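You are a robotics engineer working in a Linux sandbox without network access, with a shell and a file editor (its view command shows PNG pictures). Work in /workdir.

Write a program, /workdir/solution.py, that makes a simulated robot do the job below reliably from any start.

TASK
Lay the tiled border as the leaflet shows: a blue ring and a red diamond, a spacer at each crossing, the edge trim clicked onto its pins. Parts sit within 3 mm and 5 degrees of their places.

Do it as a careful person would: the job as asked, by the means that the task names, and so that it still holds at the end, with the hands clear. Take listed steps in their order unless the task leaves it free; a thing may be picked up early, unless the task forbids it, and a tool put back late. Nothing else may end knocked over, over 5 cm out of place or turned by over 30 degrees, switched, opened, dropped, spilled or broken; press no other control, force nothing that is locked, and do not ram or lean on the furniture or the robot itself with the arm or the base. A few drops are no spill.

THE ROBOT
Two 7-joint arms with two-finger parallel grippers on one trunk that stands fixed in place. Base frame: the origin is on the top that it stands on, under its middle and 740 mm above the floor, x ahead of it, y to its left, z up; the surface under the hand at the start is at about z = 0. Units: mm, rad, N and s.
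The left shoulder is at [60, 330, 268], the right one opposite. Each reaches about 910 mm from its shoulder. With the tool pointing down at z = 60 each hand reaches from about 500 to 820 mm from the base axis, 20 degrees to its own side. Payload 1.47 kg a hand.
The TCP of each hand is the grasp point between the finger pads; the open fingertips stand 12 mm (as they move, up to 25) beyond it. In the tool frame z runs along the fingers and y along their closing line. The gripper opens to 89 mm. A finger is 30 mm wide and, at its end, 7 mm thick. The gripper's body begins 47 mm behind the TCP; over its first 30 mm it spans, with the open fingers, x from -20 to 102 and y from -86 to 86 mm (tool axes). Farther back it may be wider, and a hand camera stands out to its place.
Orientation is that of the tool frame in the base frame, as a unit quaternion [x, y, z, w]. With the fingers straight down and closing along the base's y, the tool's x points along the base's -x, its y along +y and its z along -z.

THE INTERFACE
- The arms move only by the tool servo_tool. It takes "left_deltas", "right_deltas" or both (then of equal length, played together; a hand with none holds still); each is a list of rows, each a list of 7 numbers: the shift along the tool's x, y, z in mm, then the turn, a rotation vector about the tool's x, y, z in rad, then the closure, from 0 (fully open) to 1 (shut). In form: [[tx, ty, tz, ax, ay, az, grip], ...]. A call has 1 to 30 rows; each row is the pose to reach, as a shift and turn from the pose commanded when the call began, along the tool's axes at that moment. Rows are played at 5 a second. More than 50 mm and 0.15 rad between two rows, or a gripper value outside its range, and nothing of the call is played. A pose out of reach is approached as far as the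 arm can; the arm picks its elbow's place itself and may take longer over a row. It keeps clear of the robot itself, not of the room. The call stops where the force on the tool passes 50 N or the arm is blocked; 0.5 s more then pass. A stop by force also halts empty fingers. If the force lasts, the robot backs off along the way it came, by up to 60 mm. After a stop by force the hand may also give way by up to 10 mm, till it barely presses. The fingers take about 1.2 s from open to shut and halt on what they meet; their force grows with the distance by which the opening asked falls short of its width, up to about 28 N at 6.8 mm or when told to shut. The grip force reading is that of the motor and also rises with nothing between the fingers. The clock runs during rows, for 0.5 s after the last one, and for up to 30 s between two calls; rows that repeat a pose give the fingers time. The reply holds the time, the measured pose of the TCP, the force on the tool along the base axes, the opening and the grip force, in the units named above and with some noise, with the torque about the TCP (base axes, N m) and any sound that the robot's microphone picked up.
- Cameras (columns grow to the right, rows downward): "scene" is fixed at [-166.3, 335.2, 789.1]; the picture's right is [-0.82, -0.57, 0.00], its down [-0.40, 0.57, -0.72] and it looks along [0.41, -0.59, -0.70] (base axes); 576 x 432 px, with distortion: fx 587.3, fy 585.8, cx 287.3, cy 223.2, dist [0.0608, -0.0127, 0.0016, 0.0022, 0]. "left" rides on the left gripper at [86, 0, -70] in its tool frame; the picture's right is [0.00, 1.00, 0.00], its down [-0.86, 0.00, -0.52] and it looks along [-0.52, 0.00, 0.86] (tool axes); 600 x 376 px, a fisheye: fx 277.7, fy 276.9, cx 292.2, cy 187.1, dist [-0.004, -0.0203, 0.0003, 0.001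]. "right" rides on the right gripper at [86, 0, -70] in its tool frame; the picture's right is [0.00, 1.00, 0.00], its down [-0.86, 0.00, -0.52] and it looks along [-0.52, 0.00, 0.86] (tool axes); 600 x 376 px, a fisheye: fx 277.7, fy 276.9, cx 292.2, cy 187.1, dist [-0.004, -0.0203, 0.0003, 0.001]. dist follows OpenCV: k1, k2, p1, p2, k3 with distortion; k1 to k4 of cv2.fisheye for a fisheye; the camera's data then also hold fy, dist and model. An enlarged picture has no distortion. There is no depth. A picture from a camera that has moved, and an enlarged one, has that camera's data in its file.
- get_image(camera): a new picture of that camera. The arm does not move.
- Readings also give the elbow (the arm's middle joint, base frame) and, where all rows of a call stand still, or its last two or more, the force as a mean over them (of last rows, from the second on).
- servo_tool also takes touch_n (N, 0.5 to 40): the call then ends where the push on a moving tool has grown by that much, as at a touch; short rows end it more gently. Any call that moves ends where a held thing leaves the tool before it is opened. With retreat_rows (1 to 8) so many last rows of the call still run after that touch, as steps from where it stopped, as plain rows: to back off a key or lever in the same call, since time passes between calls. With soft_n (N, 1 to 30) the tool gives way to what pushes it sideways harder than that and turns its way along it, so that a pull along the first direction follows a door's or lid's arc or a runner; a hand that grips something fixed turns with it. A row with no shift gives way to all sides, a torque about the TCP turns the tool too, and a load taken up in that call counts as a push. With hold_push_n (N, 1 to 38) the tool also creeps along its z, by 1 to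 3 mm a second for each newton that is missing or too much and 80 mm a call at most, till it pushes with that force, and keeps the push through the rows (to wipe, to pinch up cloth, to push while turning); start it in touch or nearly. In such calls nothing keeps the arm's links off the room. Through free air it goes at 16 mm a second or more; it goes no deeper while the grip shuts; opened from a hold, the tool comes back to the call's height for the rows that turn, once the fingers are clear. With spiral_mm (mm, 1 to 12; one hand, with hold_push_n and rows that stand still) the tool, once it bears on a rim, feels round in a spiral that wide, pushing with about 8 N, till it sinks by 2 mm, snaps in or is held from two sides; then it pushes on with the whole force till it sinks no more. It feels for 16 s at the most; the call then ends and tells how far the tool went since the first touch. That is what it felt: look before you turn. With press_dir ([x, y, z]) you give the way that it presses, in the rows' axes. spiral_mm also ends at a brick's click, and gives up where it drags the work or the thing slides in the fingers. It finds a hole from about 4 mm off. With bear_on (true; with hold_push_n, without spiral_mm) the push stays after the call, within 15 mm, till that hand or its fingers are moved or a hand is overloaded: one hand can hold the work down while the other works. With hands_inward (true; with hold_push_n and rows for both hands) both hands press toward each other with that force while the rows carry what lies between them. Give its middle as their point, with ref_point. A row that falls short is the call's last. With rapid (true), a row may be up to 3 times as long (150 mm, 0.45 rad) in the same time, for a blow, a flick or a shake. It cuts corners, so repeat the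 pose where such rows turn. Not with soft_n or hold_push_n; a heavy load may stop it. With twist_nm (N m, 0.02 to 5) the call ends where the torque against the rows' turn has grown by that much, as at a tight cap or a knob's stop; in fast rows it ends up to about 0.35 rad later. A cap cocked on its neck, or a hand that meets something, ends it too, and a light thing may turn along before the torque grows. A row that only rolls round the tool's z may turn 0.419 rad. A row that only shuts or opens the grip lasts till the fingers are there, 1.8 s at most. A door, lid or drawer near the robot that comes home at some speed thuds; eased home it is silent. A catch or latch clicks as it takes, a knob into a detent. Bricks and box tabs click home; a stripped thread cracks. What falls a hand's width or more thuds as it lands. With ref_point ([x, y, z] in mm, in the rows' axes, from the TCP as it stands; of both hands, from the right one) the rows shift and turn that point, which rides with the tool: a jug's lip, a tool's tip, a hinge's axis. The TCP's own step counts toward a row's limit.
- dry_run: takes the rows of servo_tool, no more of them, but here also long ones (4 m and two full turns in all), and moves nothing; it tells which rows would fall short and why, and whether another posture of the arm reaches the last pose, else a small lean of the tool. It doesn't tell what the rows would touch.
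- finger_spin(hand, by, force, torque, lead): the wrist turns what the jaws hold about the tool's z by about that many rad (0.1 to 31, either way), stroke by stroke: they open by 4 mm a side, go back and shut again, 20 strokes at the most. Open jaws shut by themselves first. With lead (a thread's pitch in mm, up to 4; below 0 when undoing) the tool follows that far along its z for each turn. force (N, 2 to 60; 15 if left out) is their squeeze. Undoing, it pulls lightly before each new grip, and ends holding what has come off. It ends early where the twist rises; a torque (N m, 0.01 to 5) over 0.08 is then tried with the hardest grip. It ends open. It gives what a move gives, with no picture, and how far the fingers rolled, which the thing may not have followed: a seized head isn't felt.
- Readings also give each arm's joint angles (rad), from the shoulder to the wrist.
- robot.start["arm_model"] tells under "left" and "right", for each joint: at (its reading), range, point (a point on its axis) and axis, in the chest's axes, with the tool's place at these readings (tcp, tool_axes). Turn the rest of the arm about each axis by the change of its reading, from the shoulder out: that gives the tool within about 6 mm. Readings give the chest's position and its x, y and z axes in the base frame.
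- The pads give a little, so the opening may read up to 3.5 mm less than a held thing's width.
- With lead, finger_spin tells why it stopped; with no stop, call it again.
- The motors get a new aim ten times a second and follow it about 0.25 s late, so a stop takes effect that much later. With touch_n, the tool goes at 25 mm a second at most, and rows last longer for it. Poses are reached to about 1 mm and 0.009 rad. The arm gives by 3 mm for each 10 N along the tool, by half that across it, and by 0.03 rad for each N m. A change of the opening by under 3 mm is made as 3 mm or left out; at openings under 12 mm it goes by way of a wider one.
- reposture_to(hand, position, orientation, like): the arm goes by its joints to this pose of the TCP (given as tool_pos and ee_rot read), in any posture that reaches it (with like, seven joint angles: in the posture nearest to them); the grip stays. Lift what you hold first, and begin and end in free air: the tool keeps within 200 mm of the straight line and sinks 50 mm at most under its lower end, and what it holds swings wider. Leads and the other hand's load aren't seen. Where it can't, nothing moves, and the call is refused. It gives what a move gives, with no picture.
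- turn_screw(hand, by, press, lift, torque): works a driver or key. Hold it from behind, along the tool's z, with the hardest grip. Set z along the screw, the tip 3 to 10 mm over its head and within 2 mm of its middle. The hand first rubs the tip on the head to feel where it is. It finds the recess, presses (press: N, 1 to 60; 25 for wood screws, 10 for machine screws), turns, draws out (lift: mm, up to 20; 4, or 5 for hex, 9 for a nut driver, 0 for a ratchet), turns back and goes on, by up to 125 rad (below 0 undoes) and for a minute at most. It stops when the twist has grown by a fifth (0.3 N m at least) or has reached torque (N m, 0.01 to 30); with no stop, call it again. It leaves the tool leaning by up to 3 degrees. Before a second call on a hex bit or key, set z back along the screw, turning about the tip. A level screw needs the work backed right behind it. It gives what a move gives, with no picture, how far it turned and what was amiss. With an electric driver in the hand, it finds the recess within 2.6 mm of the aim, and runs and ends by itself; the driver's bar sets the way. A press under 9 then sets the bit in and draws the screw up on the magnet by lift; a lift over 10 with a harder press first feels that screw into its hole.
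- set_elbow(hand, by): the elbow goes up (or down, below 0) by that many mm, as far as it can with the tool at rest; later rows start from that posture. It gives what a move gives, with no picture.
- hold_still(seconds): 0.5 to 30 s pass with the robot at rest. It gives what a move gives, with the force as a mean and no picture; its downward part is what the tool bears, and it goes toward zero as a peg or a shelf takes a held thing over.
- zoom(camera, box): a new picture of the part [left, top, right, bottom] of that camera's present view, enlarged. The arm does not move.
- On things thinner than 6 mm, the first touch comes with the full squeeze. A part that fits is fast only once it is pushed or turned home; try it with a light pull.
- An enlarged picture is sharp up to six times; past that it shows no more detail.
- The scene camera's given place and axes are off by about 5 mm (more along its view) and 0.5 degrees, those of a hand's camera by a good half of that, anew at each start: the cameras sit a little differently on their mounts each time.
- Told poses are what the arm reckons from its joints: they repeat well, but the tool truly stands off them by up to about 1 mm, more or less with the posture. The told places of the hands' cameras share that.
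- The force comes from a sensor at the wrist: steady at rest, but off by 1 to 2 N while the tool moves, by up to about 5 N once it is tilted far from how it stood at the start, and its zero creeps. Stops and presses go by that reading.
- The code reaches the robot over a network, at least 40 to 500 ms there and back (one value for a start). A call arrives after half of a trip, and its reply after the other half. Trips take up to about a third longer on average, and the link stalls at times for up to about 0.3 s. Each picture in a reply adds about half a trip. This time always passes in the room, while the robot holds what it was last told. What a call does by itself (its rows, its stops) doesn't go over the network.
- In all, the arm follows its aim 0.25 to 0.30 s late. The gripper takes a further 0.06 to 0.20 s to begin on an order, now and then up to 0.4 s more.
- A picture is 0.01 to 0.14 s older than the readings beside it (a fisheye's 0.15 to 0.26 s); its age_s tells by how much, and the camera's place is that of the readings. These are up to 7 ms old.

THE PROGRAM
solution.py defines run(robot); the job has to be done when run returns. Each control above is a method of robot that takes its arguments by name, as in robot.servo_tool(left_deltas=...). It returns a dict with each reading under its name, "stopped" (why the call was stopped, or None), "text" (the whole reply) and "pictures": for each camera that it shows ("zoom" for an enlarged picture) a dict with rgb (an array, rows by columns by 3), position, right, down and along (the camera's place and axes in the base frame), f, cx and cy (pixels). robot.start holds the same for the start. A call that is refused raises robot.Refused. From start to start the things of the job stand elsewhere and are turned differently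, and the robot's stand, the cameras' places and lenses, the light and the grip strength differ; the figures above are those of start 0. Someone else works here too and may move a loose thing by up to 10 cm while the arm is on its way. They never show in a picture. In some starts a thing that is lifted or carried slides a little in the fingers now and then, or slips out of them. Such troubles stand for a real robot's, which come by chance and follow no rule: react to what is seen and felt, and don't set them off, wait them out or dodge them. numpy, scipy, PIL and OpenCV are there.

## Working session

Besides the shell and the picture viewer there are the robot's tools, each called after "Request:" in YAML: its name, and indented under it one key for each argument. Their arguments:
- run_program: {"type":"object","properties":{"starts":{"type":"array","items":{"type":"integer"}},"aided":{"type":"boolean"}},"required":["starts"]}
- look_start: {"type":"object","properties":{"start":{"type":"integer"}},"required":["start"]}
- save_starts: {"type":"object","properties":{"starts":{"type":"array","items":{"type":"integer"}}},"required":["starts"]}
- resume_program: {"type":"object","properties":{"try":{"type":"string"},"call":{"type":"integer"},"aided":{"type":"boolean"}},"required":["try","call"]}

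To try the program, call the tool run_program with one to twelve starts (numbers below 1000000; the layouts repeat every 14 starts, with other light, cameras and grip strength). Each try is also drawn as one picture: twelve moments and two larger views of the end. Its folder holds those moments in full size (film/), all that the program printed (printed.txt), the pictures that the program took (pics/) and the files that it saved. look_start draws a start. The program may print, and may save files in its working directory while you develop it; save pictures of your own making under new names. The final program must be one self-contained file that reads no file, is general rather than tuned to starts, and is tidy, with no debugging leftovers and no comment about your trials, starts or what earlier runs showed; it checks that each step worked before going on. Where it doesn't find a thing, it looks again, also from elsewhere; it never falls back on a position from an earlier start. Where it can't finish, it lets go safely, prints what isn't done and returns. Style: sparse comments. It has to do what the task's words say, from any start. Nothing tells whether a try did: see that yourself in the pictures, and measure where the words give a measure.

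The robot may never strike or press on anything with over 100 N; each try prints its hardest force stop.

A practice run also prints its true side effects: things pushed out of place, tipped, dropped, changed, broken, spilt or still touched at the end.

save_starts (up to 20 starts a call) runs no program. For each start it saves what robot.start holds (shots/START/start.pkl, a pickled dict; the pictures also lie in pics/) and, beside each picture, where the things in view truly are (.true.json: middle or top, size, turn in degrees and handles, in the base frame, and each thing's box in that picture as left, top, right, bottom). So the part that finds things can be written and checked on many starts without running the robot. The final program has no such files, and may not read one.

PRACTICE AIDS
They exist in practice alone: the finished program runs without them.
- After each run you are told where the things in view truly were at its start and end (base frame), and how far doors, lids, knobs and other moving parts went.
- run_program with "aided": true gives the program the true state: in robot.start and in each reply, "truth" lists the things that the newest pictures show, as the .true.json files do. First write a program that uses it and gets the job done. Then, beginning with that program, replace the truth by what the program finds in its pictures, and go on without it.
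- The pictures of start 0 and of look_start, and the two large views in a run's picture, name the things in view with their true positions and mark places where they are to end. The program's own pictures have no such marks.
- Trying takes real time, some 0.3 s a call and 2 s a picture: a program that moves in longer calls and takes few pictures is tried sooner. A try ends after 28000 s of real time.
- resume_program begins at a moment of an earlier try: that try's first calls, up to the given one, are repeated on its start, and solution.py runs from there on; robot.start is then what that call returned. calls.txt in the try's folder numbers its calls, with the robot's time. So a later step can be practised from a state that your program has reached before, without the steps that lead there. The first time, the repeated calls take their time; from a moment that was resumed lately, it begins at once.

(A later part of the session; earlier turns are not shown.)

```bash
cd /workdir; sed -n 1,400p src/d.py
```

```text
# ---------------------------------------------------------------- the job

ROWS = (26.85, -26.9)
COLUMNS = (-79.9, -26.65, 26.65, 79.9)
SLID_IN = ((1, 1), (1, 2))
ORDER = ([(0, column) for column in range(4)], [(1, 0), (1, 3)], SLID_IN)
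COUNTS = {'blue': 4, 'red': 4, 'spacer': 3, 'trim': 1}
NUDGES = ((0, 0, 0), (-22, 30, 0.15), (10, -25, -0.1))


def colour(slot):
    return 'blue' if slot[1] > 1 else 'red'


class Job:
    def __init__(self, robot):
        self.robot = robot
        self.arms = [Arm(robot, 'right'), Arm(robot, 'left')]
        self.room = self.carrying = self.lost = None
        self.failed, self.crooked = collections.Counter(), set()
        self.searches, self.unsure, self.disturbed, self.clicked, self.inspected = 0, False, False, False, False

    # ------------------------------------------------------------ getting about

    def use(self, arm):
        """Parks the other arm, and first sets either right whose shoulder has wound up."""
        for other in sorted(self.arms, key=lambda other: other.parked):
            if not other.parked and (other is not arm or other.twisted):
                self.travel(other, PARKS[other.side])
                if other.twisted:
                    other.untwist()
                other.keep_elbow_up()
                other.parked = True

    def way_to(self, arm, pose, opening, then=(), tries=3):
        """A clear way that the arm can follow, and from whose end it can go on."""
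        ways = self.room.routes(arm, arm.aim, pose, opening)
        return next((way for way in itertools.islice(ways, tries) if arm.reaches([*way, *then])), None)

    def travel(self, arm, pose):
        free = self.room is None or min(arm.aim[2, 3], pose[2, 3]) > 230
        way = [pose] if free else self.way_to(arm, pose, 88.9 * (1 - arm.closure), tries=20)
        if way is None:
            raise Trouble(f'no clear way for the {arm.side} arm')
        arm.go(*way)

    def go_to_one(self, spots, opening, down=0, onto=None):
        """Brings an arm to the cheapest (cost, pose) that it reaches, and from which it can go down."""
        options = [(cost + 1.5 * arm.parked + max(0, 25 - ease) / 5 + abs(arm.unfold(pose) - arm.unfold(arm.aim))[3] / 4,
                    arm, pose) for arm in self.arms for cost, pose in spots
                   if (ease := min(arm.ease(pose), arm.ease(raised(pose, -down)))) > 0]
        for _, arm, pose in sorted(options, key=lambda o: o[0])[:30]:
            if self.room.room_for(arm, [pose] + [raised(pose, -down)] * bool(onto), opening, onto) > (0 if onto else 3):
                self.use(arm)
                if way := self.way_to(arm, pose, max(opening, arm.opening), [raised(pose, -down)], 2):
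                    arm.ask(opening)
                    arm.go(*way, rest=2)
                    return arm
        raise Trouble('a place is out of reach')

    # ------------------------------------------------------------ looking round

    def look_round(self, arm, nudge):
        self.use(arm)
        arm.ask(89)
        views = []
        for x, y, z, yaw in LOOKOUTS[arm.side]:
            self.travel(arm, place(x + nudge[0], y + nudge[1], z, yaw + nudge[2]))
            views.append(arm.look())
        return views

    def look_at_board(self, arm, board, yaws):
        self.use(arm)
        arm.ask(89)
        views = []
        for yaw in yaws:
            spots = (board @ place(x, y, 175, yaw) for x, y in ((0, 0), (0, 50), (20, 90), (0, 130)))
            self.travel(arm, next((pose for pose in spots if arm.ease(pose) > 40), board @ place(0, 170, 175, yaw)))
            views.append(arm.look(apply(board, lattice((-88, -133, BED), (78, 133, BED), 40))))
        return views

    def explore(self):
        """Finds the board and the parts, and from three sides of the board how each camera sits."""
        views, board, nudge = [], None, NUDGES[self.searches % 3]
        self.searches += 1
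        for arm in self.arms[::-1]:
            own = self.look_round(arm, nudge)
            learn_tint(arm.camera, own)
            views += own
            board = find_board(views) if board is None else board
            if board is not None:
                board = calibrate(arm.camera, self.look_at_board(arm, board, (-PI / 2, PI, PI / 2)), board)
            note('board', arm.side, None if board is None else show(board), arm.camera.mount * (1, 1, 1, 57, 57, 57))  #DEV
        if board is None or not all(arm.camera.mount.any() for arm in self.arms):
            raise Trouble('the board was not found')
        self.take_stock(views, board)

    def take_stock(self, views, board):
        laid = self.room.laid if self.room else {}
        bed = (board, *np.array(BOARD_BOXES[0], float))
        bare, table = table_map(views)
        covered = table & ~bare & ~footprint(bed, 14)
        allowed = table & (standing(covered, board[0, 3]) < 100) & ~footprint(bed, 2)
        parts = find_tiles(views, allowed) + find_spacers(views, allowed)
        for part in parts:
            allowed &= ~footprint(part.box(), 2)
        if 'trim' not in laid:
            parts += find_trim(views, allowed)
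        tents = standing(covered, board[0, 3]) > 100
        tents = cv2.dilate(tents.astype(np.uint8), np.ones((37, 1), np.uint8)) > 0
        for part in parts:
            covered &= ~(footprint(part.box(), 4) | footprint(part.box(), 20) & ~tents)
        covered = without_specks(covered, 4, 250)
        self.room = Room(board, standing(covered, board[0, 3]), table & ~covered)
        self.room.loose, self.room.laid = parts, laid
        note('stock', ' '.join(f'{p.kind[0]}({p.pose[0, 3]:.0f},{p.pose[1, 3]:.0f})' for p in parts))  #DEV

    def search(self):
        """Looks over the whole table again, and over the board for what is missing then."""
        nudge = NUDGES[self.searches % 3]
        self.searches += 1
        arms = sorted(self.arms, key=lambda arm: arm.parked)
        self.take_stock([view for arm in arms for view in self.look_round(arm, nudge)], self.room.board)
        self.unsure, views = False, None
        for kind, count in COUNTS.items():
            if sum(part.kind == kind for part in self.room.parts) < count:
                views = views or self.look_at_board(self.arms[0], self.room.board, (PI / 2, -PI / 2))
                self.retrieve(views, Part(kind, self.room.board))

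    def look_for_lost(self):
        """Looks from two sides at where a part was last; then from two others, and more widely."""
        lost, self.lost, self.unsure = self.lost, None, True
        (x, y), taken = lost.pose[:2, 3], []
        spots = [(np.hypot(*off) / 25, k * PI / 4, off) for off in lattice((-80, -80), (80, 80), 40) for k in range(8)]
        for size, z in ((170 if lost.kind == 'trim' else 125, 160), (200, 190)):
            views = []
            for gap in (0.5, 2):
                arm = self.go_to_one([(cost + 3 * any(abs(wrap(yaw - other)) < 0.9 for other in taken),
                                       place(*off + (x, y), z, yaw))
                                      for cost, yaw, off in spots if not taken or abs(wrap(yaw - taken[-1])) > gap], 89)
                views.append(arm.look(lattice((x - size, y - size, 15), (x + size, y + size, 15), 50)))
                taken.append(heading(arm.aim))
            if self.retrieve(views, lost):
                self.unsure = False
                return

    def retrieve(self, views, part):
        room = self.room
        last, part = part.pose, find_lost(views, part, room.parts)
        if part is None:
            return False
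        pose = part.pose
        if part.kind == 'trim' and apply(inv(pose), last[:3, 3])[0] > 0:
            part.pose = pose = pose @ place(yaw=PI)
        if lean(pose) < 0.15 and pose[2, 3] < part.height + 3.5 - 15 * lean(pose):
            part.pose = levelled(pose, part.height)
        for ground in (0, BED, FACE) if lean(pose) > 1.6 else ():
            if abs(sunk := ground + 8.6 - apply(pose, DISC)[2]) < 2.5:
                part.pose = raised(pose, sunk)
        self.disturbed |= room.near_board(part)
        if part.up != 'top' or (slot := self.slot_of(part)) is None:
            room.loose.append(part)
        elif part.kind in TILES:
            part.pose, room.laid[slot] = levelled(pose, FACE), part
            self.crooked.add(slot)
        else:
            room.laid[slot] = part
            part.pose = self.proper(slot)
        return True

    def slot_of(self, part):
        """The free slot that a part lies in, or into which a tile can be slid."""
        if part.kind in TILES:
            slots = [slot for slot in itertools.product((0, 1), range(4)) if colour(slot) == part.kind]
            period, slack = 2 * PI, (13, 13, 2, 0.3, 0.05)
        elif part.kind == 'spacer':
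            slots, period, slack = range(3), PI / 2, (2.5, 2.5, 2.5, 0.1, 0.1)
        else:
            slots, period, slack = ['trim'], PI, (2.5, 2.5, 9, 0.03, 0.15)
        for slot in slots:
            miss = inv(self.proper(slot)) @ part.pose
            if slot not in self.room.laid and (abs(np.r_[miss[:3, 3], wrap(heading(miss), period), lean(miss)]) < slack).all():
                return slot
        return None

    def lose(self, part, why):
        room = self.room
        room.loose = [other for other in room.loose if other is not part]
        room.laid = {slot: other for slot, other in room.laid.items() if other is not part}
        self.lost = part
        raise Trouble(why)

    def align(self, view, centre, subject=None):
        """Sets a view of the board right by the board and by the tiles that lie on it."""
        room = self.room
        others = [part for part in room.laid.values() if part is not subject]
        in_way = [part.box(1.5) for part in [subject, *others] if part and (part is subject or part.kind not in TILES)]
        tiles = [part for part in others if part.kind in TILES and apart(part.pose, centre) < 130]
        things = [(view, board_edges(apply(inv(room.board), view.eye)), in_way + [part.box(0.6) for part in others])]
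        things += [(view, TILES[tile.kind], in_way) for tile in tiles]
        frame = place(*centre[:2, 3], FACE)
        poses = [room.board] + [tile.pose for tile in tiles]
        x, found = refine(things, lambda x: [frame @ motion(x) @ inv(frame) @ T for T in poses],
                          (0.8, 0.8, 0.5, 0.001, 0.001, 0.002), (2.5, 1.5, 0.8, 0.6))
        if sum(share * count for share, count in found) > 40:
            view.shift = frame @ inv(motion(x)) @ inv(frame) @ view.shift
        note('   study', apply(view.shift, frame[:3, 3]) - frame[:3, 3], ' '.join(f'{s:.2f}/{n}' for s, n in found))  #DEV
        keep(view, [(t[1], T, t[2]) for t, T in zip(things, poses)])  #DEV
        for tile, (share, count) in zip(tiles, found[1:]):
            if count > 80 and share < 0.9 and subject is not None and apart(tile.pose, centre) < 90:
                pose, better = fit([view], tile, tile.pose, (1, 1, 0, 0, 0, 0.02), (2.5, 1.2, 0.6), in_way)
                note('   moved?', show(inv(room.board) @ tile.pose), show(inv(room.board) @ pose), f'{share:.2f} {better:.2f}')  #DEV
                if better > max(share + 0.1, 0.85):
                    tile.pose = pose

    def study(self, arm, subject, extent):
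        """A close view of a part on or over the board."""
        board = self.room.board
        middle = apply(inv(board), subject.pose[:3, 3])
        lo, hi = np.maximum(middle[:2] - extent, (-88, -122)), np.minimum(middle[:2] + extent, (66, 122))
        view = arm.look(apply(board, lattice((*lo, FACE - 4), (*hi, FACE - 4), 20)))
        view.shift = arm.shift
        self.align(view, subject.pose, subject)
        arm.shift = view.shift
        return view

    def inspect(self):
        """Measures all that has been laid, from both ends of the board."""
        room, arm = self.room, self.arms[0]
        views = self.look_at_board(arm, room.board, (PI / 2, -PI / 2)[::1 if heading(arm.aim) > 0 else -1])
        for view in views:
            self.align(view, room.board)
        for slot, part in [item for item in room.laid.items() if item[0] != 'trim' or self.clicked]:
            boxes = [other.box() for other in room.laid.values()
                     if other is not part and (other.kind == 'spacer' or part.kind == 'spacer')]
            spread = (2, 2, 0, 0, 0, 0.04) if part.kind in TILES else (1, 1, 2, 0.02, 0.02, 0.01)
            pose, share = best_fit(views, part, [part.pose, self.proper(slot)], spread, (4, 2.5, 1.5, 0.8), boxes)
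            miss = inv(self.proper(slot)) @ pose
            note('  inspect', slot, show(miss), f'{share:.2f}')  #DEV
            for view in views: keep(view, [(part.edges(view), pose, boxes)])  #DEV
            if share < 0.45 or part.kind not in TILES and np.linalg.norm(miss[:3, 3]) > 4:
                self.lose(part, f'a {part.kind} part has left its place')
            if part.kind in TILES:
                part.pose = pose
        final = self.clicked
        for slot, part in room.laid.items():
            if part.kind in TILES and not (self.close(slot, 2.2, 0.06) if final else self.straight(slot, 3)):
                self.crooked.add(slot)
        self.disturbed, self.inspected = False, final and not self.crooked

    # ------------------------------------------------------------ fetching

    def way_with(self, plan, start, before=(), tries=3):
        """A way with the part from `start` to above its goal; `before` leads the arm to `start`."""
        arm = plan.arm
        lifted = raised(start, max(12, FACE + 7 - plan.part.lowest(start @ inv(plan.grip))))
        for way in itertools.islice(self.room.routes(arm, lifted, plan.hover, plan.width, plan), tries):
            if arm.reaches([*before, start, lifted, *way, plan.goal @ plan.grip]):
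                return [lifted] + way
        return None

    def workable(self, plan):
        self.use(plan.arm)
        there = self.way_to(plan.arm, plan.above(70), plan.wide, [plan.pick], 2)
        return there and self.way_with(plan, plan.pick, there)

    def choose(self, wishes):
        """A plan that lays a part, or else one that brings a part to where it can be got at."""
        room = self.room
        strays = [part for part in room.loose if not part.ready]
        wanted = strays or [part for part in room.loose if any(part.kind == wish[1] for wish in wishes)]
        if not wanted:
            self.unsure = True
            raise Trouble('a part was not found')
        options = []
        for arm in () if strays else self.arms:
            plans = [(cost + 4 * self.failed[plan.key] + 1.5 * arm.parked, plan)
                     for cost, plan in room.direct_plans(arm, wanted, wishes) if self.failed[plan.key] < 2]
            options.append(sorted(plans, key=lambda p: p[0])[:6])
        for plans in sorted(filter(None, options), key=lambda plans: plans[0][0]):
            for _, plan in plans:
                if self.workable(plan):
                    return plan

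        def suits(part):
            if part not in wanted:
                return all(part.gap(other) > 65 for other in wanted)
            if strays:
                return any(room.holds(arm, part, True) for arm in self.arms)
            return any(cost < 2.5 for arm in self.arms for cost, _ in room.direct_plans(arm, [part], wishes))

        gaps = [(min(part.gap(other) for other in wanted), part) for part in room.loose if part not in wanted]
        for parts in [wanted] + [[part] for gap, part in sorted(gaps, key=lambda g: g[0]) if gap < 60]:
            holds = [(cost + 1.5 * arm.parked + 3 * self.failed[Plan(arm, part, grip).key], arm, part, grip, fits)
                     for arm in self.arms for part in parts for cost, grip, fits in room.holds(arm, part, False)[:10]]
            for _, arm, part, grip, fits in sorted(holds, key=lambda h: h[0])[:20]:
                if self.failed[Plan(arm, part, grip).key] < 2:
                    for plan in itertools.islice(room.side_plans(arm, part, grip, fits, suits), 4 if strays else 2):
                        if self.workable(plan):
                            return plan
        self.failed['reach'] += 1
        if self.failed['reach'] % 2:
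            self.unsure = True
            raise Trouble('a part is out of reach')
        return self.drag(wanted[0])

    def drag(self, part):
        """Draws a part that the jaws can't get round toward free space, with the fingertips on it."""
        points, (x, y, z) = apply(part.pose, lattice(part.lo, part.hi, 9)), part.middle
        points[:, 2] = z
        shift = max(ring(24, 0, 12), key=lambda s: sum(self.room.room_at(points + s * k, part) for k in (0.3, 0.6, 1)))
        z += (9 if part.toppled else part.height / 2) + fingertip(0) + 35
        spots = [place(x, y, z, k * PI / 4) @ pitched(pitch) for k in range(8) for pitch in (0, 0.25, -0.25)]
        spots = [(9 * lean(pose), place(*pose[:2, 2] * fingertip(0)) @ pose) for pose in spots]
        arm = self.go_to_one(spots, 0, 33, part)
        note('  drag', part.kind, show(part.pose), shift)  #DEV
        arm.lower(42, 3, 3)
        self.disturbed |= self.room.near_board(part)
        arm.move(raised(arm.aim, -0.7), place(*shift[:2], -0.7) @ arm.aim, step=3, touch_n=8)
        self.lose(part, 'a part had to be drawn clear')

    def spot(self, arm, part):
        """Measures a loose part from close by."""
        view = arm.look(None if part.kind == 'trim' else part.pose[:3, 3] + lattice((-42, -42, -8), (42, 42, -8), 21))
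        guesses, spread, reaches = [part.pose], (4, 4, 0, 0, 0, 0.05), (6, 4, 2, 1, 0.8)
        if not part.ready:
            spread, reaches = (1.5, 1.5, 0 if part.toppled else 1, 0.03, 0.03, 0.03), (3, 2, 1, 0.8)
        elif part.kind == 'spacer':
            guesses = [part.pose @ place(yaw=k * PI / 8) for k in (0, 2, 1, -1)]
            spread, reaches = (3, 3, 0, 0, 0, 0.2), (5, 3, 1.5, 0.7)
        pose, share = best_fit([view], part, guesses, spread, reaches, axes=np.eye(4), enough=0.95,
                               on_table=part.ready)
        note('  spot', part.kind, show(pose), f'{share:.2f} moved {apart(pose, part.pose):.1f}')  #DEV
        keep(view, [(part.edges(view, part.ready), pose, ())])  #DEV
        if share < 0.55:
            self.lose(part, 'a part is not where it was')
        part.pose = pose

    def fetch(self, wishes):
        """Brings a part to just above a wished place; None where one was only put aside."""
        for _ in range(4):
            plan = self.choose(wishes)
            arm, part, planned = plan.arm, plan.part, plan.pick
            note('plan', arm.side, part.kind, show(part.pose), 'pick', show(plan.pick), '->', plan.slot, show(plan.goal))  #DEV
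            arm.ask(plan.wide)
            self.travel(arm, plan.above(70))
            arm.keep_elbow_up()
            self.spot(arm, part)
            if apart(planned, plan.pick) > 6 or abs(wrap(heading(planned) - heading(plan.pick))) > 0.15:
                continue
            way = self.way_with(plan, plan.pick)
            if way and self.room.room_for(arm, [plan.pick], plan.wide, part) > 0.3:
                self.take(plan, way)
                return self.put_down(plan) if plan.slot is None else plan
        raise Trouble('a part could not be got at')

    def take(self, plan, way):
        arm, part = plan.arm, plan.part
        self.failed[plan.key] += 1
        arm.go_exactly(plan.above(24))
        if arm.lower(24, 5, 4.8, plan.up) < 22:
            self.lose(part, 'the fingers met something')
        arm.grip(0)
        note('  grip', arm.opening, arm.reply[arm.side + '_grip_force'])  #DEV
        if not -3.5 < arm.opening - plan.width < (5.5 if part.toppled else 2):
            self.lose(part, 'the grip missed')
        self.carrying = plan
        self.room.loose.remove(part)
        arm.go(way[0], step=12, rest=0)
        arm.go_exactly(*way[1:])
        self.check_hold(plan)
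        self.failed[plan.key] -= 0.7

    def check_hold(self, plan):
        if plan.arm.opening < plan.width - 4:
            raise Trouble('a part slipped from the fingers')

    def release(self, plan, pose):
        self.check_hold(plan)
        self.carrying, plan.part.pose = None, pose
        if plan.slot is None:
            self.room.loose.append(plan.part)
        else:
            self.room.laid[plan.slot] = plan.part
        plan.arm.grip(plan.wide if plan.slot is None else plan.width + 6)

    def put_down(self, plan):
        arm, put = plan.arm, plan.goal @ plan.grip
        arm.go(raised(put, 28))
        went = arm.lower(32, 3.5, 3)
        self.check_hold(plan)
        if went < 17:
            self.room.bare &= ~footprint((plan.goal, plan.part.lo, plan.part.hi), 10)
            self.unsure = True
            raise Trouble('something lay on the spot')
        self.release(plan, plan.goal)
        if lean(plan.goal) > 0.3:
            plan.part.lay(*settled(plan.part, plan.goal))
```

```bash
cd /workdir; sed -n 400,745p src/d.py
```

```text
            plan.part.lay(*settled(plan.part, plan.goal))
            self.lost = self.room.loose.pop()
            arm.go(place(*20 * arm.aim[:3, 2]) @ arm.aim, step=5)
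        arm.go(raised(arm.aim, 60))

    def in_hand(self, plan, extent, top=None):
        """Where the held part is; `top` is the height of its top where it bears on something."""
        arm, part = plan.arm, plan.part
        self.check_hold(plan)
        part.pose = arm.shift @ arm.pose @ inv(plan.grip)
        view = self.study(arm, part, extent)
        hand = view.shift @ arm.pose
        pad = hand @ place(z=3 - fingertip(plan.width))
        spread = np.array([3, 0.7, 0.6, 0.005, 0.06, 0.15 if part.kind == 'spacer' else 0.01])
        slides = sorted(itertools.product((0, 5, -5, 10, -10), (0, -1.5, -3.5), (0, 0.1, -0.1, 0.25, -0.25)),
                        key=lambda s: abs(s[0]) + abs(s[1]) + 30 * abs(s[2]))
        guesses = [pad @ place(x, 0, z) @ pitched(pitch) @ inv(pad) @ hand @ inv(plan.grip) for x, z, pitch in slides]
        view.camera.margin = 1.0 if part.kind == 'spacer' else -3.5
        pose, share = best_fit([view], part, guesses[:12], spread, (3, 2, 1, 0.5, 0.5), axes=hand, enough=0.9)
        if share < 0.75:
            pose, share = best_fit([view], part, guesses, spread, (3, 2, 1, 0.5, 0.5), axes=hand)
        if top is not None and lean(pose) < 0.04 and abs(pose[2, 3] - top) < 3:
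            ray = pose[:3, 3] - view.eye
            pose = place(*ray * (top - pose[2, 3]) / ray[2]) @ pose
            pose, share = fit([view], part, pose, spread * (1, 1, 0.12, 1, 1, 1), (1.5, 1, 0.5, 0.5), axes=hand)
        view.camera.margin = 1.2
        note('  held', show(inv(self.room.board) @ pose), f'{share:.2f} slid', show(inv(hand) @ pose @ plan.grip))  #DEV
        keep(view, [(part.edges(view), pose, ())])  #DEV
        if share < 0.55 or lean(pose) > 0.22:
            raise Trouble('a part has shifted in the fingers')
        part.pose, plan.grip = pose, inv(pose) @ hand
        return pose

    def correction(self, arm, pose, goal):
        """The motion that takes a held part over its goal at its present height, and upright if it can."""
        goal = at_height(goal, pose[2, 3])
        if lean(pose) < 0.025 or not arm.reaches([goal @ inv(pose) @ arm.aim]):
            pose = levelled(pose, pose[2, 3])
        return goal @ inv(pose)

    def on_board(self, x, y):
        return self.room.board @ place(x, y) @ inv(self.room.board)

    def proper(self, slot):
        """The pose in which a laid part belongs."""
        if isinstance(slot, tuple):
            return self.slot_pose(slot)
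        pose = self.room.board @ (place(-59.5, 0, FACE) if slot == 'trim' else place(0, CROSSINGS[slot], FACE + 16.5))
        if slot != 'trim' and slot in self.room.laid:
            pose = pose @ place(yaw=round(heading(inv(pose) @ self.room.laid[slot].pose) / (PI / 2)) * PI / 2)
        return pose

    # ------------------------------------------------------------ tiles

    def slot_pose(self, slot):
        """Each motif's corner points to its crossing; a front tile lines up with the one behind it."""
        room, (row, column) = self.room, slot
        x, y = ROWS[row], COLUMNS[column]
        if row and (0, column) in room.laid:
            y = np.clip((inv(room.board) @ room.laid[0, column].pose)[1, 3], max(y - 0.4, -79.9), min(y + 0.4, 79.9))
        return room.board @ place(x, y, FACE, np.arctan2(1 if column % 2 == 0 else -1, -np.sign(x)) - PI / 4)

    def open_slots(self):
        """(slot, colour, pose) of the tiles whose turn it is."""
        for slots in ORDER:
            if slots := [slot for slot in slots if slot not in self.room.laid]:
                return [(slot, colour(slot), self.slot_pose(slot)) for slot in slots]
        return []

    def lay_tile(self):
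        plan = self.fetch([(slot, kind, self.on_board(-9.5 * (slot in SLID_IN), 0) @ goal, 0.5 * (slot[1] in (1, 2)))
                           for slot, kind, goal in self.open_slots()])
        if plan is None:
            return
        arm, (row, column) = plan.arm, plan.slot
        inward = (column == 0) - (column == 3)
        for gap in (2.2, 3.5, 5):
            off_rails = self.on_board(-gap * (row == 0), inward * (1.6 if (row, column + inward) in self.room.laid else gap))
            pose = self.in_hand(plan, (90, 85))
            arm.go_exactly(self.correction(arm, pose, off_rails @ plan.goal) @ arm.aim)
            drop = pose[2, 3] - FACE
            went = arm.lower(drop + 3, 3.5, 3)
            note('  down', round(went, 1), 'of', round(drop, 1))  #DEV
            if went > drop - 3.5:
                break
            arm.go_exactly(raised(arm.aim, went + 2))
        else:
            self.disturbed = True
            raise Trouble('a tile does not go down')
        pose = self.in_hand(plan, (90, 85), FACE)
        arm.hop_to(levelled(plan.goal, 0) @ inv(levelled(pose, 0)) @ arm.pose, 0.25, 0.3)
        self.release(plan, plan.goal)
        self.crooked.add(plan.slot)
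        self.true_up(plan.slot, arm)

    def close(self, slot, shift, turn):
        miss = inv(self.slot_pose(slot)) @ self.room.laid[slot].pose
        return np.linalg.norm(miss[:2, 3]) < shift and abs(heading(miss)) < turn

    def straight(self, slot, tries):
        """Whether a tile lies well enough to leave room for the spacers."""
        slits = min(self.crossing(k)[1].min() for k in range(3) if slot[1] - k in (0, 1))
        note('    slits', slot, round(slits, 2))  #DEV
        return (self.close(slot, 0.25 + 0.07 * tries, 0.006 + 0.0015 * tries)
                or self.close(slot, 1.2, 0.025) and slits > (2.9, 2.65)[slot[0]] - 0.05 * tries)

    def true_up(self, slot, arm=None):
        """Checks a laid tile and slides it to its place with the fingertips on its face."""
        tile, lag, last = self.room.laid[slot], 0.55, None
        arm = arm or self.go_to_one([(0, place(*tile.pose[:2, 3], 98, k * PI / 2)) for k in range(4)], 22, 46)
        for tries in range(9):
            arm.go(at_height(arm.aim, max(arm.aim[2, 3], 75)), place(*tile.pose[:2, 3], 98, heading(arm.aim)), rest=2)
            view, goal = self.study(arm, tile, (90, 85)), self.slot_pose(slot)
            spacers = [part.box(1) for part in self.room.laid.values() if part.kind == 'spacer']
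            pose, share = best_fit([view], tile, [tile.pose, goal if last is None else last],
                                   (2, 2, 0.1, 0.002, 0.002, 0.03), (4, 2.5, 1.5, 0.7, 0.5), spacers)
            keep(view, [(TILES[tile.kind], pose, ())])  #DEV
            if share < 0.6:
                self.lose(tile, 'a tile does not lie flat in its place')
            tile.pose = levelled(pose, FACE)
            miss, turn = goal[:2, 3] - pose[:2, 3], wrap(heading(goal) - heading(pose))
            note('  tile', slot, 'off', -miss, round(-np.degrees(turn), 2), f'{share:.2f}')  #DEV
            if self.straight(slot, tries) or (spacers or tries > 6) and tries > 1 and self.close(slot, 2, 0.05):
                return self.crooked.remove(slot)
            if last is not None and apart(last, pose) < 0.15:
                lag += 0.3
            arm.ask(22)
            arm.go_exactly(at_height(arm.aim, 70), place(*pose[:2, 3], FACE + fingertip(22) + 3, heading(arm.aim)))
            arm.lower(6, 2.5, 1.5)
            turn = (turn + 0.008 * np.sign(turn)) * (abs(turn) > 0.005)
            length = np.linalg.norm(miss)
            miss *= (length > 0.2) * (1 + (lag + 0.04 * length) / max(length, 0.2))
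            pressed, aim = raised(arm.aim, -1.1), place(*miss, -1.7) @ swivelled(arm.aim, turn)
            arm.move(pressed, pressed, aim, aim, aim, raised(aim, 6), step=3, rest=0)
            last, tile.pose = tile.pose, goal
        raise Trouble('a tile could not be set straight')

    # ------------------------------------------------------------ spacers

    def crossing(self, k):
        """The middle of the free cross between four tiles, and the widths of its two slits."""
        room = self.room
        frame = room.board @ place(0, CROSSINGS[k])
        lo, hi = np.full(2, -9.0), np.full(2, 9.0)
        for slot in itertools.product((0, 1), (k, k + 1)):
            pose = inv(frame) @ (room.laid[slot].pose if slot in room.laid else self.slot_pose(slot))
            pose = place(*pose[:2, 3], 0, wrap(heading(pose), PI / 2))
            side = np.sign(pose[:2, 3])
            near = apply(pose, np.c_[-side * np.array([[25, 25], [25, 15], [15, 25]]), np.zeros(3)])
            for axis in (0, 1):
                edge = near[[0, axis + 1], axis]
                if side[axis] > 0:
                    hi[axis] = min(hi[axis], *edge)
                else:
                    lo[axis] = max(lo[axis], *edge)
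        return frame @ place(*(lo + hi) / 2, FACE + 16.5), hi - lo

    def set_spacer(self):
        room = self.room
        plan = self.fetch([(k, 'spacer', self.crossing(k)[0] @ place(yaw=turn * PI / 2), 0.0)
                           for k in range(3) if k not in room.laid for turn in range(4)])
        if plan is None:
            return
        arm, foot = plan.arm, place(z=-25.5)
        for tries, offset in enumerate(((0, 0), (0, 0), (0, 0), (0, 0.4), (0, -0.4), (0.4, 0), (-0.4, 0))):
            pose = self.in_hand(plan, (48, 48))
            middle, slits = self.crossing(plan.slot)
            plan.goal = place(*middle[:3, 3], heading(plan.goal))
            move = self.correction(arm, pose @ foot, place(*offset) @ plan.goal @ foot)
            goal = move @ arm.pose
            arm.go_exactly(move @ arm.aim)
            arm.hop_to(goal, 0.3)
            drop = (move @ pose)[2, 3] + arm.aim[2, 3] - goal[2, 3] - plan.goal[2, 3]
            went = arm.lower(drop + 3.5, 3, 1.3)
            if went < drop - 3 and tries:
                went += arm.lower(drop + 3.5 - went, 8, 1.3)
            note('  down', round(went, 1), 'of', round(drop, 1), 'slits', slits)  #DEV
            if went > drop - 2:
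                break
            arm.go_exactly(raised(arm.aim, went + 12 - drop))
        else:
            self.disturbed = True
            raise Trouble('a spacer does not go in')
        self.release(plan, plan.goal)
        arm.go(raised(arm.aim, 45), rest=2)
        view = self.study(arm, plan.part, (48, 48))
        tiles = [part.box() for part in room.laid.values() if part.kind in TILES]
        pose, share = fit([view], plan.part, plan.goal, (0.5, 0.5, 2, 0.03, 0.03, 0.03), (2, 1, 0.6), tiles)
        note('  spacer', show(inv(room.board) @ pose), f'{share:.2f}')  #DEV
        keep(view, [(plan.part.edges(view), pose, tiles)])  #DEV
        if share < 0.5 or pose[2, 3] > plan.goal[2, 3] + 2.5:
            self.lose(plan.part, 'a spacer does not sit in its crossing')

    # ------------------------------------------------------------ trim

    def lay_trim(self):
        seat, low = self.proper('trim'), DEPTHS['trim'] + 0.9
        plan = self.fetch([('trim', 'trim', raised(seat, low), 0.0)])
        if plan is None:
            return
        arm = plan.arm
        for _ in range(4):
            pose = self.in_hand(plan, (50, 125))
            move, down = self.correction(arm, pose, seat), pose[2, 3] - 16 - 24.5
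            over, goal = move @ arm.aim, move @ arm.pose
            arm.go_exactly(self.on_board(-2, 0) @ over)
            if arm.lower(down, 4, 3) > down - 1.5 and self.onto_pins(arm, raised(over, -down), goal):
                break
            arm.go_exactly(over)
        else:
            raise Trouble('the trim does not find its pins')
        self.release(plan, seat)
        arm.go(raised(arm.aim, 50))

    def onto_pins(self, arm, start, goal):
        """Lowers the held trim till the inner finger is just above the tiles."""
        arm.go(start, step=3)
        arm.hop_to(goal, 0.3)
        left = lambda: (arm.shift @ arm.pose)[2, 3] - fingertip(14) - FACE - 0.7
        arm.lower(left(), 4, 1.5)
        note('  down, left', round(left(), 1), show(arm.pose), arm.force)  #DEV
        for radius in (1.2, 1.8):
            if left() > 0.8 or arm.force[2] > 1:
                arm.wiggle(min(left() + 0.3, 2.5), radius)
                note('  wiggle, left', round(left(), 1), show(arm.pose), arm.force)  #DEV
        return left() < 1.2

    def press_trim(self):
        seat, trim = self.proper('trim'), self.room.laid['trim']
        spots = [(abs(y) / 20, seat @ place(0, y, fingertip(0) + 46, yaw))
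                 for y in (0, 20, -20, 40, -40, 60, -60) for yaw in (PI / 2, -PI / 2)]
        arm = self.go_to_one(spots, 0, 54)
        view, snaps = self.study(arm, trim, (50, 125)), arm.snaps
        guesses = [raised(seat, z) @ motion(np.array([0, 0, 0, tilt, 0, 0])) for z, tilt in ((1.5, 0), (4, .04), (4, -.04), (8, 0))]
        pose, share = best_fit([view], trim, guesses, (0.7, 0.7, 1, 0.01, 0.005, 0.005), (2, 1, 0.6))
        note('  trim', show(inv(seat) @ pose), f'{share:.2f}')  #DEV
        keep(view, [(trim.edges(view), pose, ())])  #DEV
        if share < 0.5:
            self.lose(trim, 'the trim does not lie on its pins')
        above = inv(arm.shift) @ raised(arm.aim, -32)
        for radius in (1.3, 1.8, 2.4, None):
            arm.go_exactly(above)
            top = 14 - arm.lower(18, 3, 2)
            note('  touch', round(top, 1))  #DEV
            if not -3 < top < 11.5:
                self.lose(trim, 'the trim does not lie on its pins')
            if top < 2.6 or radius is None:
                break
            arm.wiggle(2, radius)
        for force in (18, 28, 38, None):
            if force:
                arm.play([arm.aim] * 8, hold_push_n=force, soft_n=3)
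            else:
                arm.play([raised(arm.aim, -z) for z in (1.3, 2.6, 2.6, 2.6)])
            note('  press', force, show(arm.pose), arm.force, brief(arm.reply))  #DEV
            if arm.snaps > snaps:
                break
        arm.play([arm.aim] * 6, hold_push_n=2, soft_n=4)
        note('  eased', show(arm.pose), arm.force)  #DEV
        arm.move(raised(arm.aim, 30), step=10)
        arm.go(raised(above, 55))
        self.clicked = any(arm.snaps for arm in self.arms)
        if not self.clicked:
            self.failed['press'] += 1
            if self.failed['press'] % 2 == 0:
                trim.pose = pose
                self.room.loose.append(self.room.laid.pop('trim'))
            raise Trouble('the trim does not click')

    # ------------------------------------------------------------ the whole

    def let_go(self):
        """Sets down what is still held, on a free spot if it can, and lifts the open hands clear."""
        plan = self.carrying
        if plan:
            arm, part = plan.arm, plan.part
            part.pose = arm.wake @ inv(plan.grip)
            arm.play([arm.aim] * 3)
            if arm.opening > plan.width - 4:
                self.failed[plan.key] += 0.7
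                part.pose = arm.pose @ inv(plan.grip)
                for aside in itertools.islice(self.room.side_plans(arm, part, plan.grip, False, lambda _: True), 4):
                    if way := self.way_with(aside, arm.aim):
                        if arm.move(way[0], step=12) and arm.move(*way[1:]):
                            arm.move(raised(aside.goal @ aside.grip, 30))
                        break
                if arm.opening > plan.width - 4:
                    arm.lower(70, 3.5, 3)
                part.pose = arm.pose @ inv(plan.grip)
            self.carrying, self.lost = None, part
        for arm in self.arms:
            if not arm.parked and arm.aim[2, 3] < 110:
                if arm.closure == 1:
                    arm.grip(min(arm.opening + 8, 89))
                arm.move(at_height(arm.aim, 120), step=15)

    def next_step(self):
        room = self.room
        if room is None:
            return self.explore
        self.crooked &= set(room.laid)
        steps = [(self.lost, self.look_for_lost), (self.unsure, self.search),
                 (any(not part.ready for part in room.loose), lambda: self.fetch([])),
                 (self.disturbed, self.inspect), (self.crooked, lambda: self.true_up(min(self.crooked))),
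                 (self.open_slots(), self.lay_tile), (any(k not in room.laid for k in range(3)), self.set_spacer),
                 ('trim' not in room.laid, self.lay_trim), (not self.clicked, self.press_trim),
                 (not self.inspected, self.inspect)]
        return next((step for due, step in steps if due), None)

    def undone(self):
        laid = self.room.laid if self.room else {}
        tiles = sum(isinstance(slot, tuple) and slot not in self.crooked for slot in laid)
        spacers = sum(k in laid for k in range(3))
        return [text for text, due in ((f'{8 - tiles} tiles', tiles < 8), (f'{3 - spacers} spacers', spacers < 3),
                                       ('the trim', not self.clicked), ('the last check', not self.inspected)) if due]

    def work(self):
        """Takes step after step till all is done, or till too many in a row bring no progress."""
        troubles = (Trouble, self.robot.Refused, ValueError, cv2.error)
        best = idle = 0
        while (step := self.next_step()) and idle < 24:
            try:
                step()
            except troubles as trouble:
                note('TROUBLE', trouble, '' if isinstance(trouble, Trouble) else traceback.format_exc())  #DEV
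                print('Setback:', trouble)
                with contextlib.suppress(*troubles):
                    self.let_go()
            done = len(self.room.laid) if self.room else 0
            best, idle = max(best, done), 0 if done > best else idle + 1 + 2 * (step in (self.explore, self.search))

    def finish(self):
        self.let_go()
        for arm in self.arms:
            arm.ask(89)
        self.use(None)


def run(robot):
    job = Job(robot)
    try:
        job.work()
    finally:
        with contextlib.suppress(Trouble, robot.Refused):
            job.finish()
        print('Not done: ' + ', '.join(job.undone()) if job.undone() else 'The border is laid.')
```

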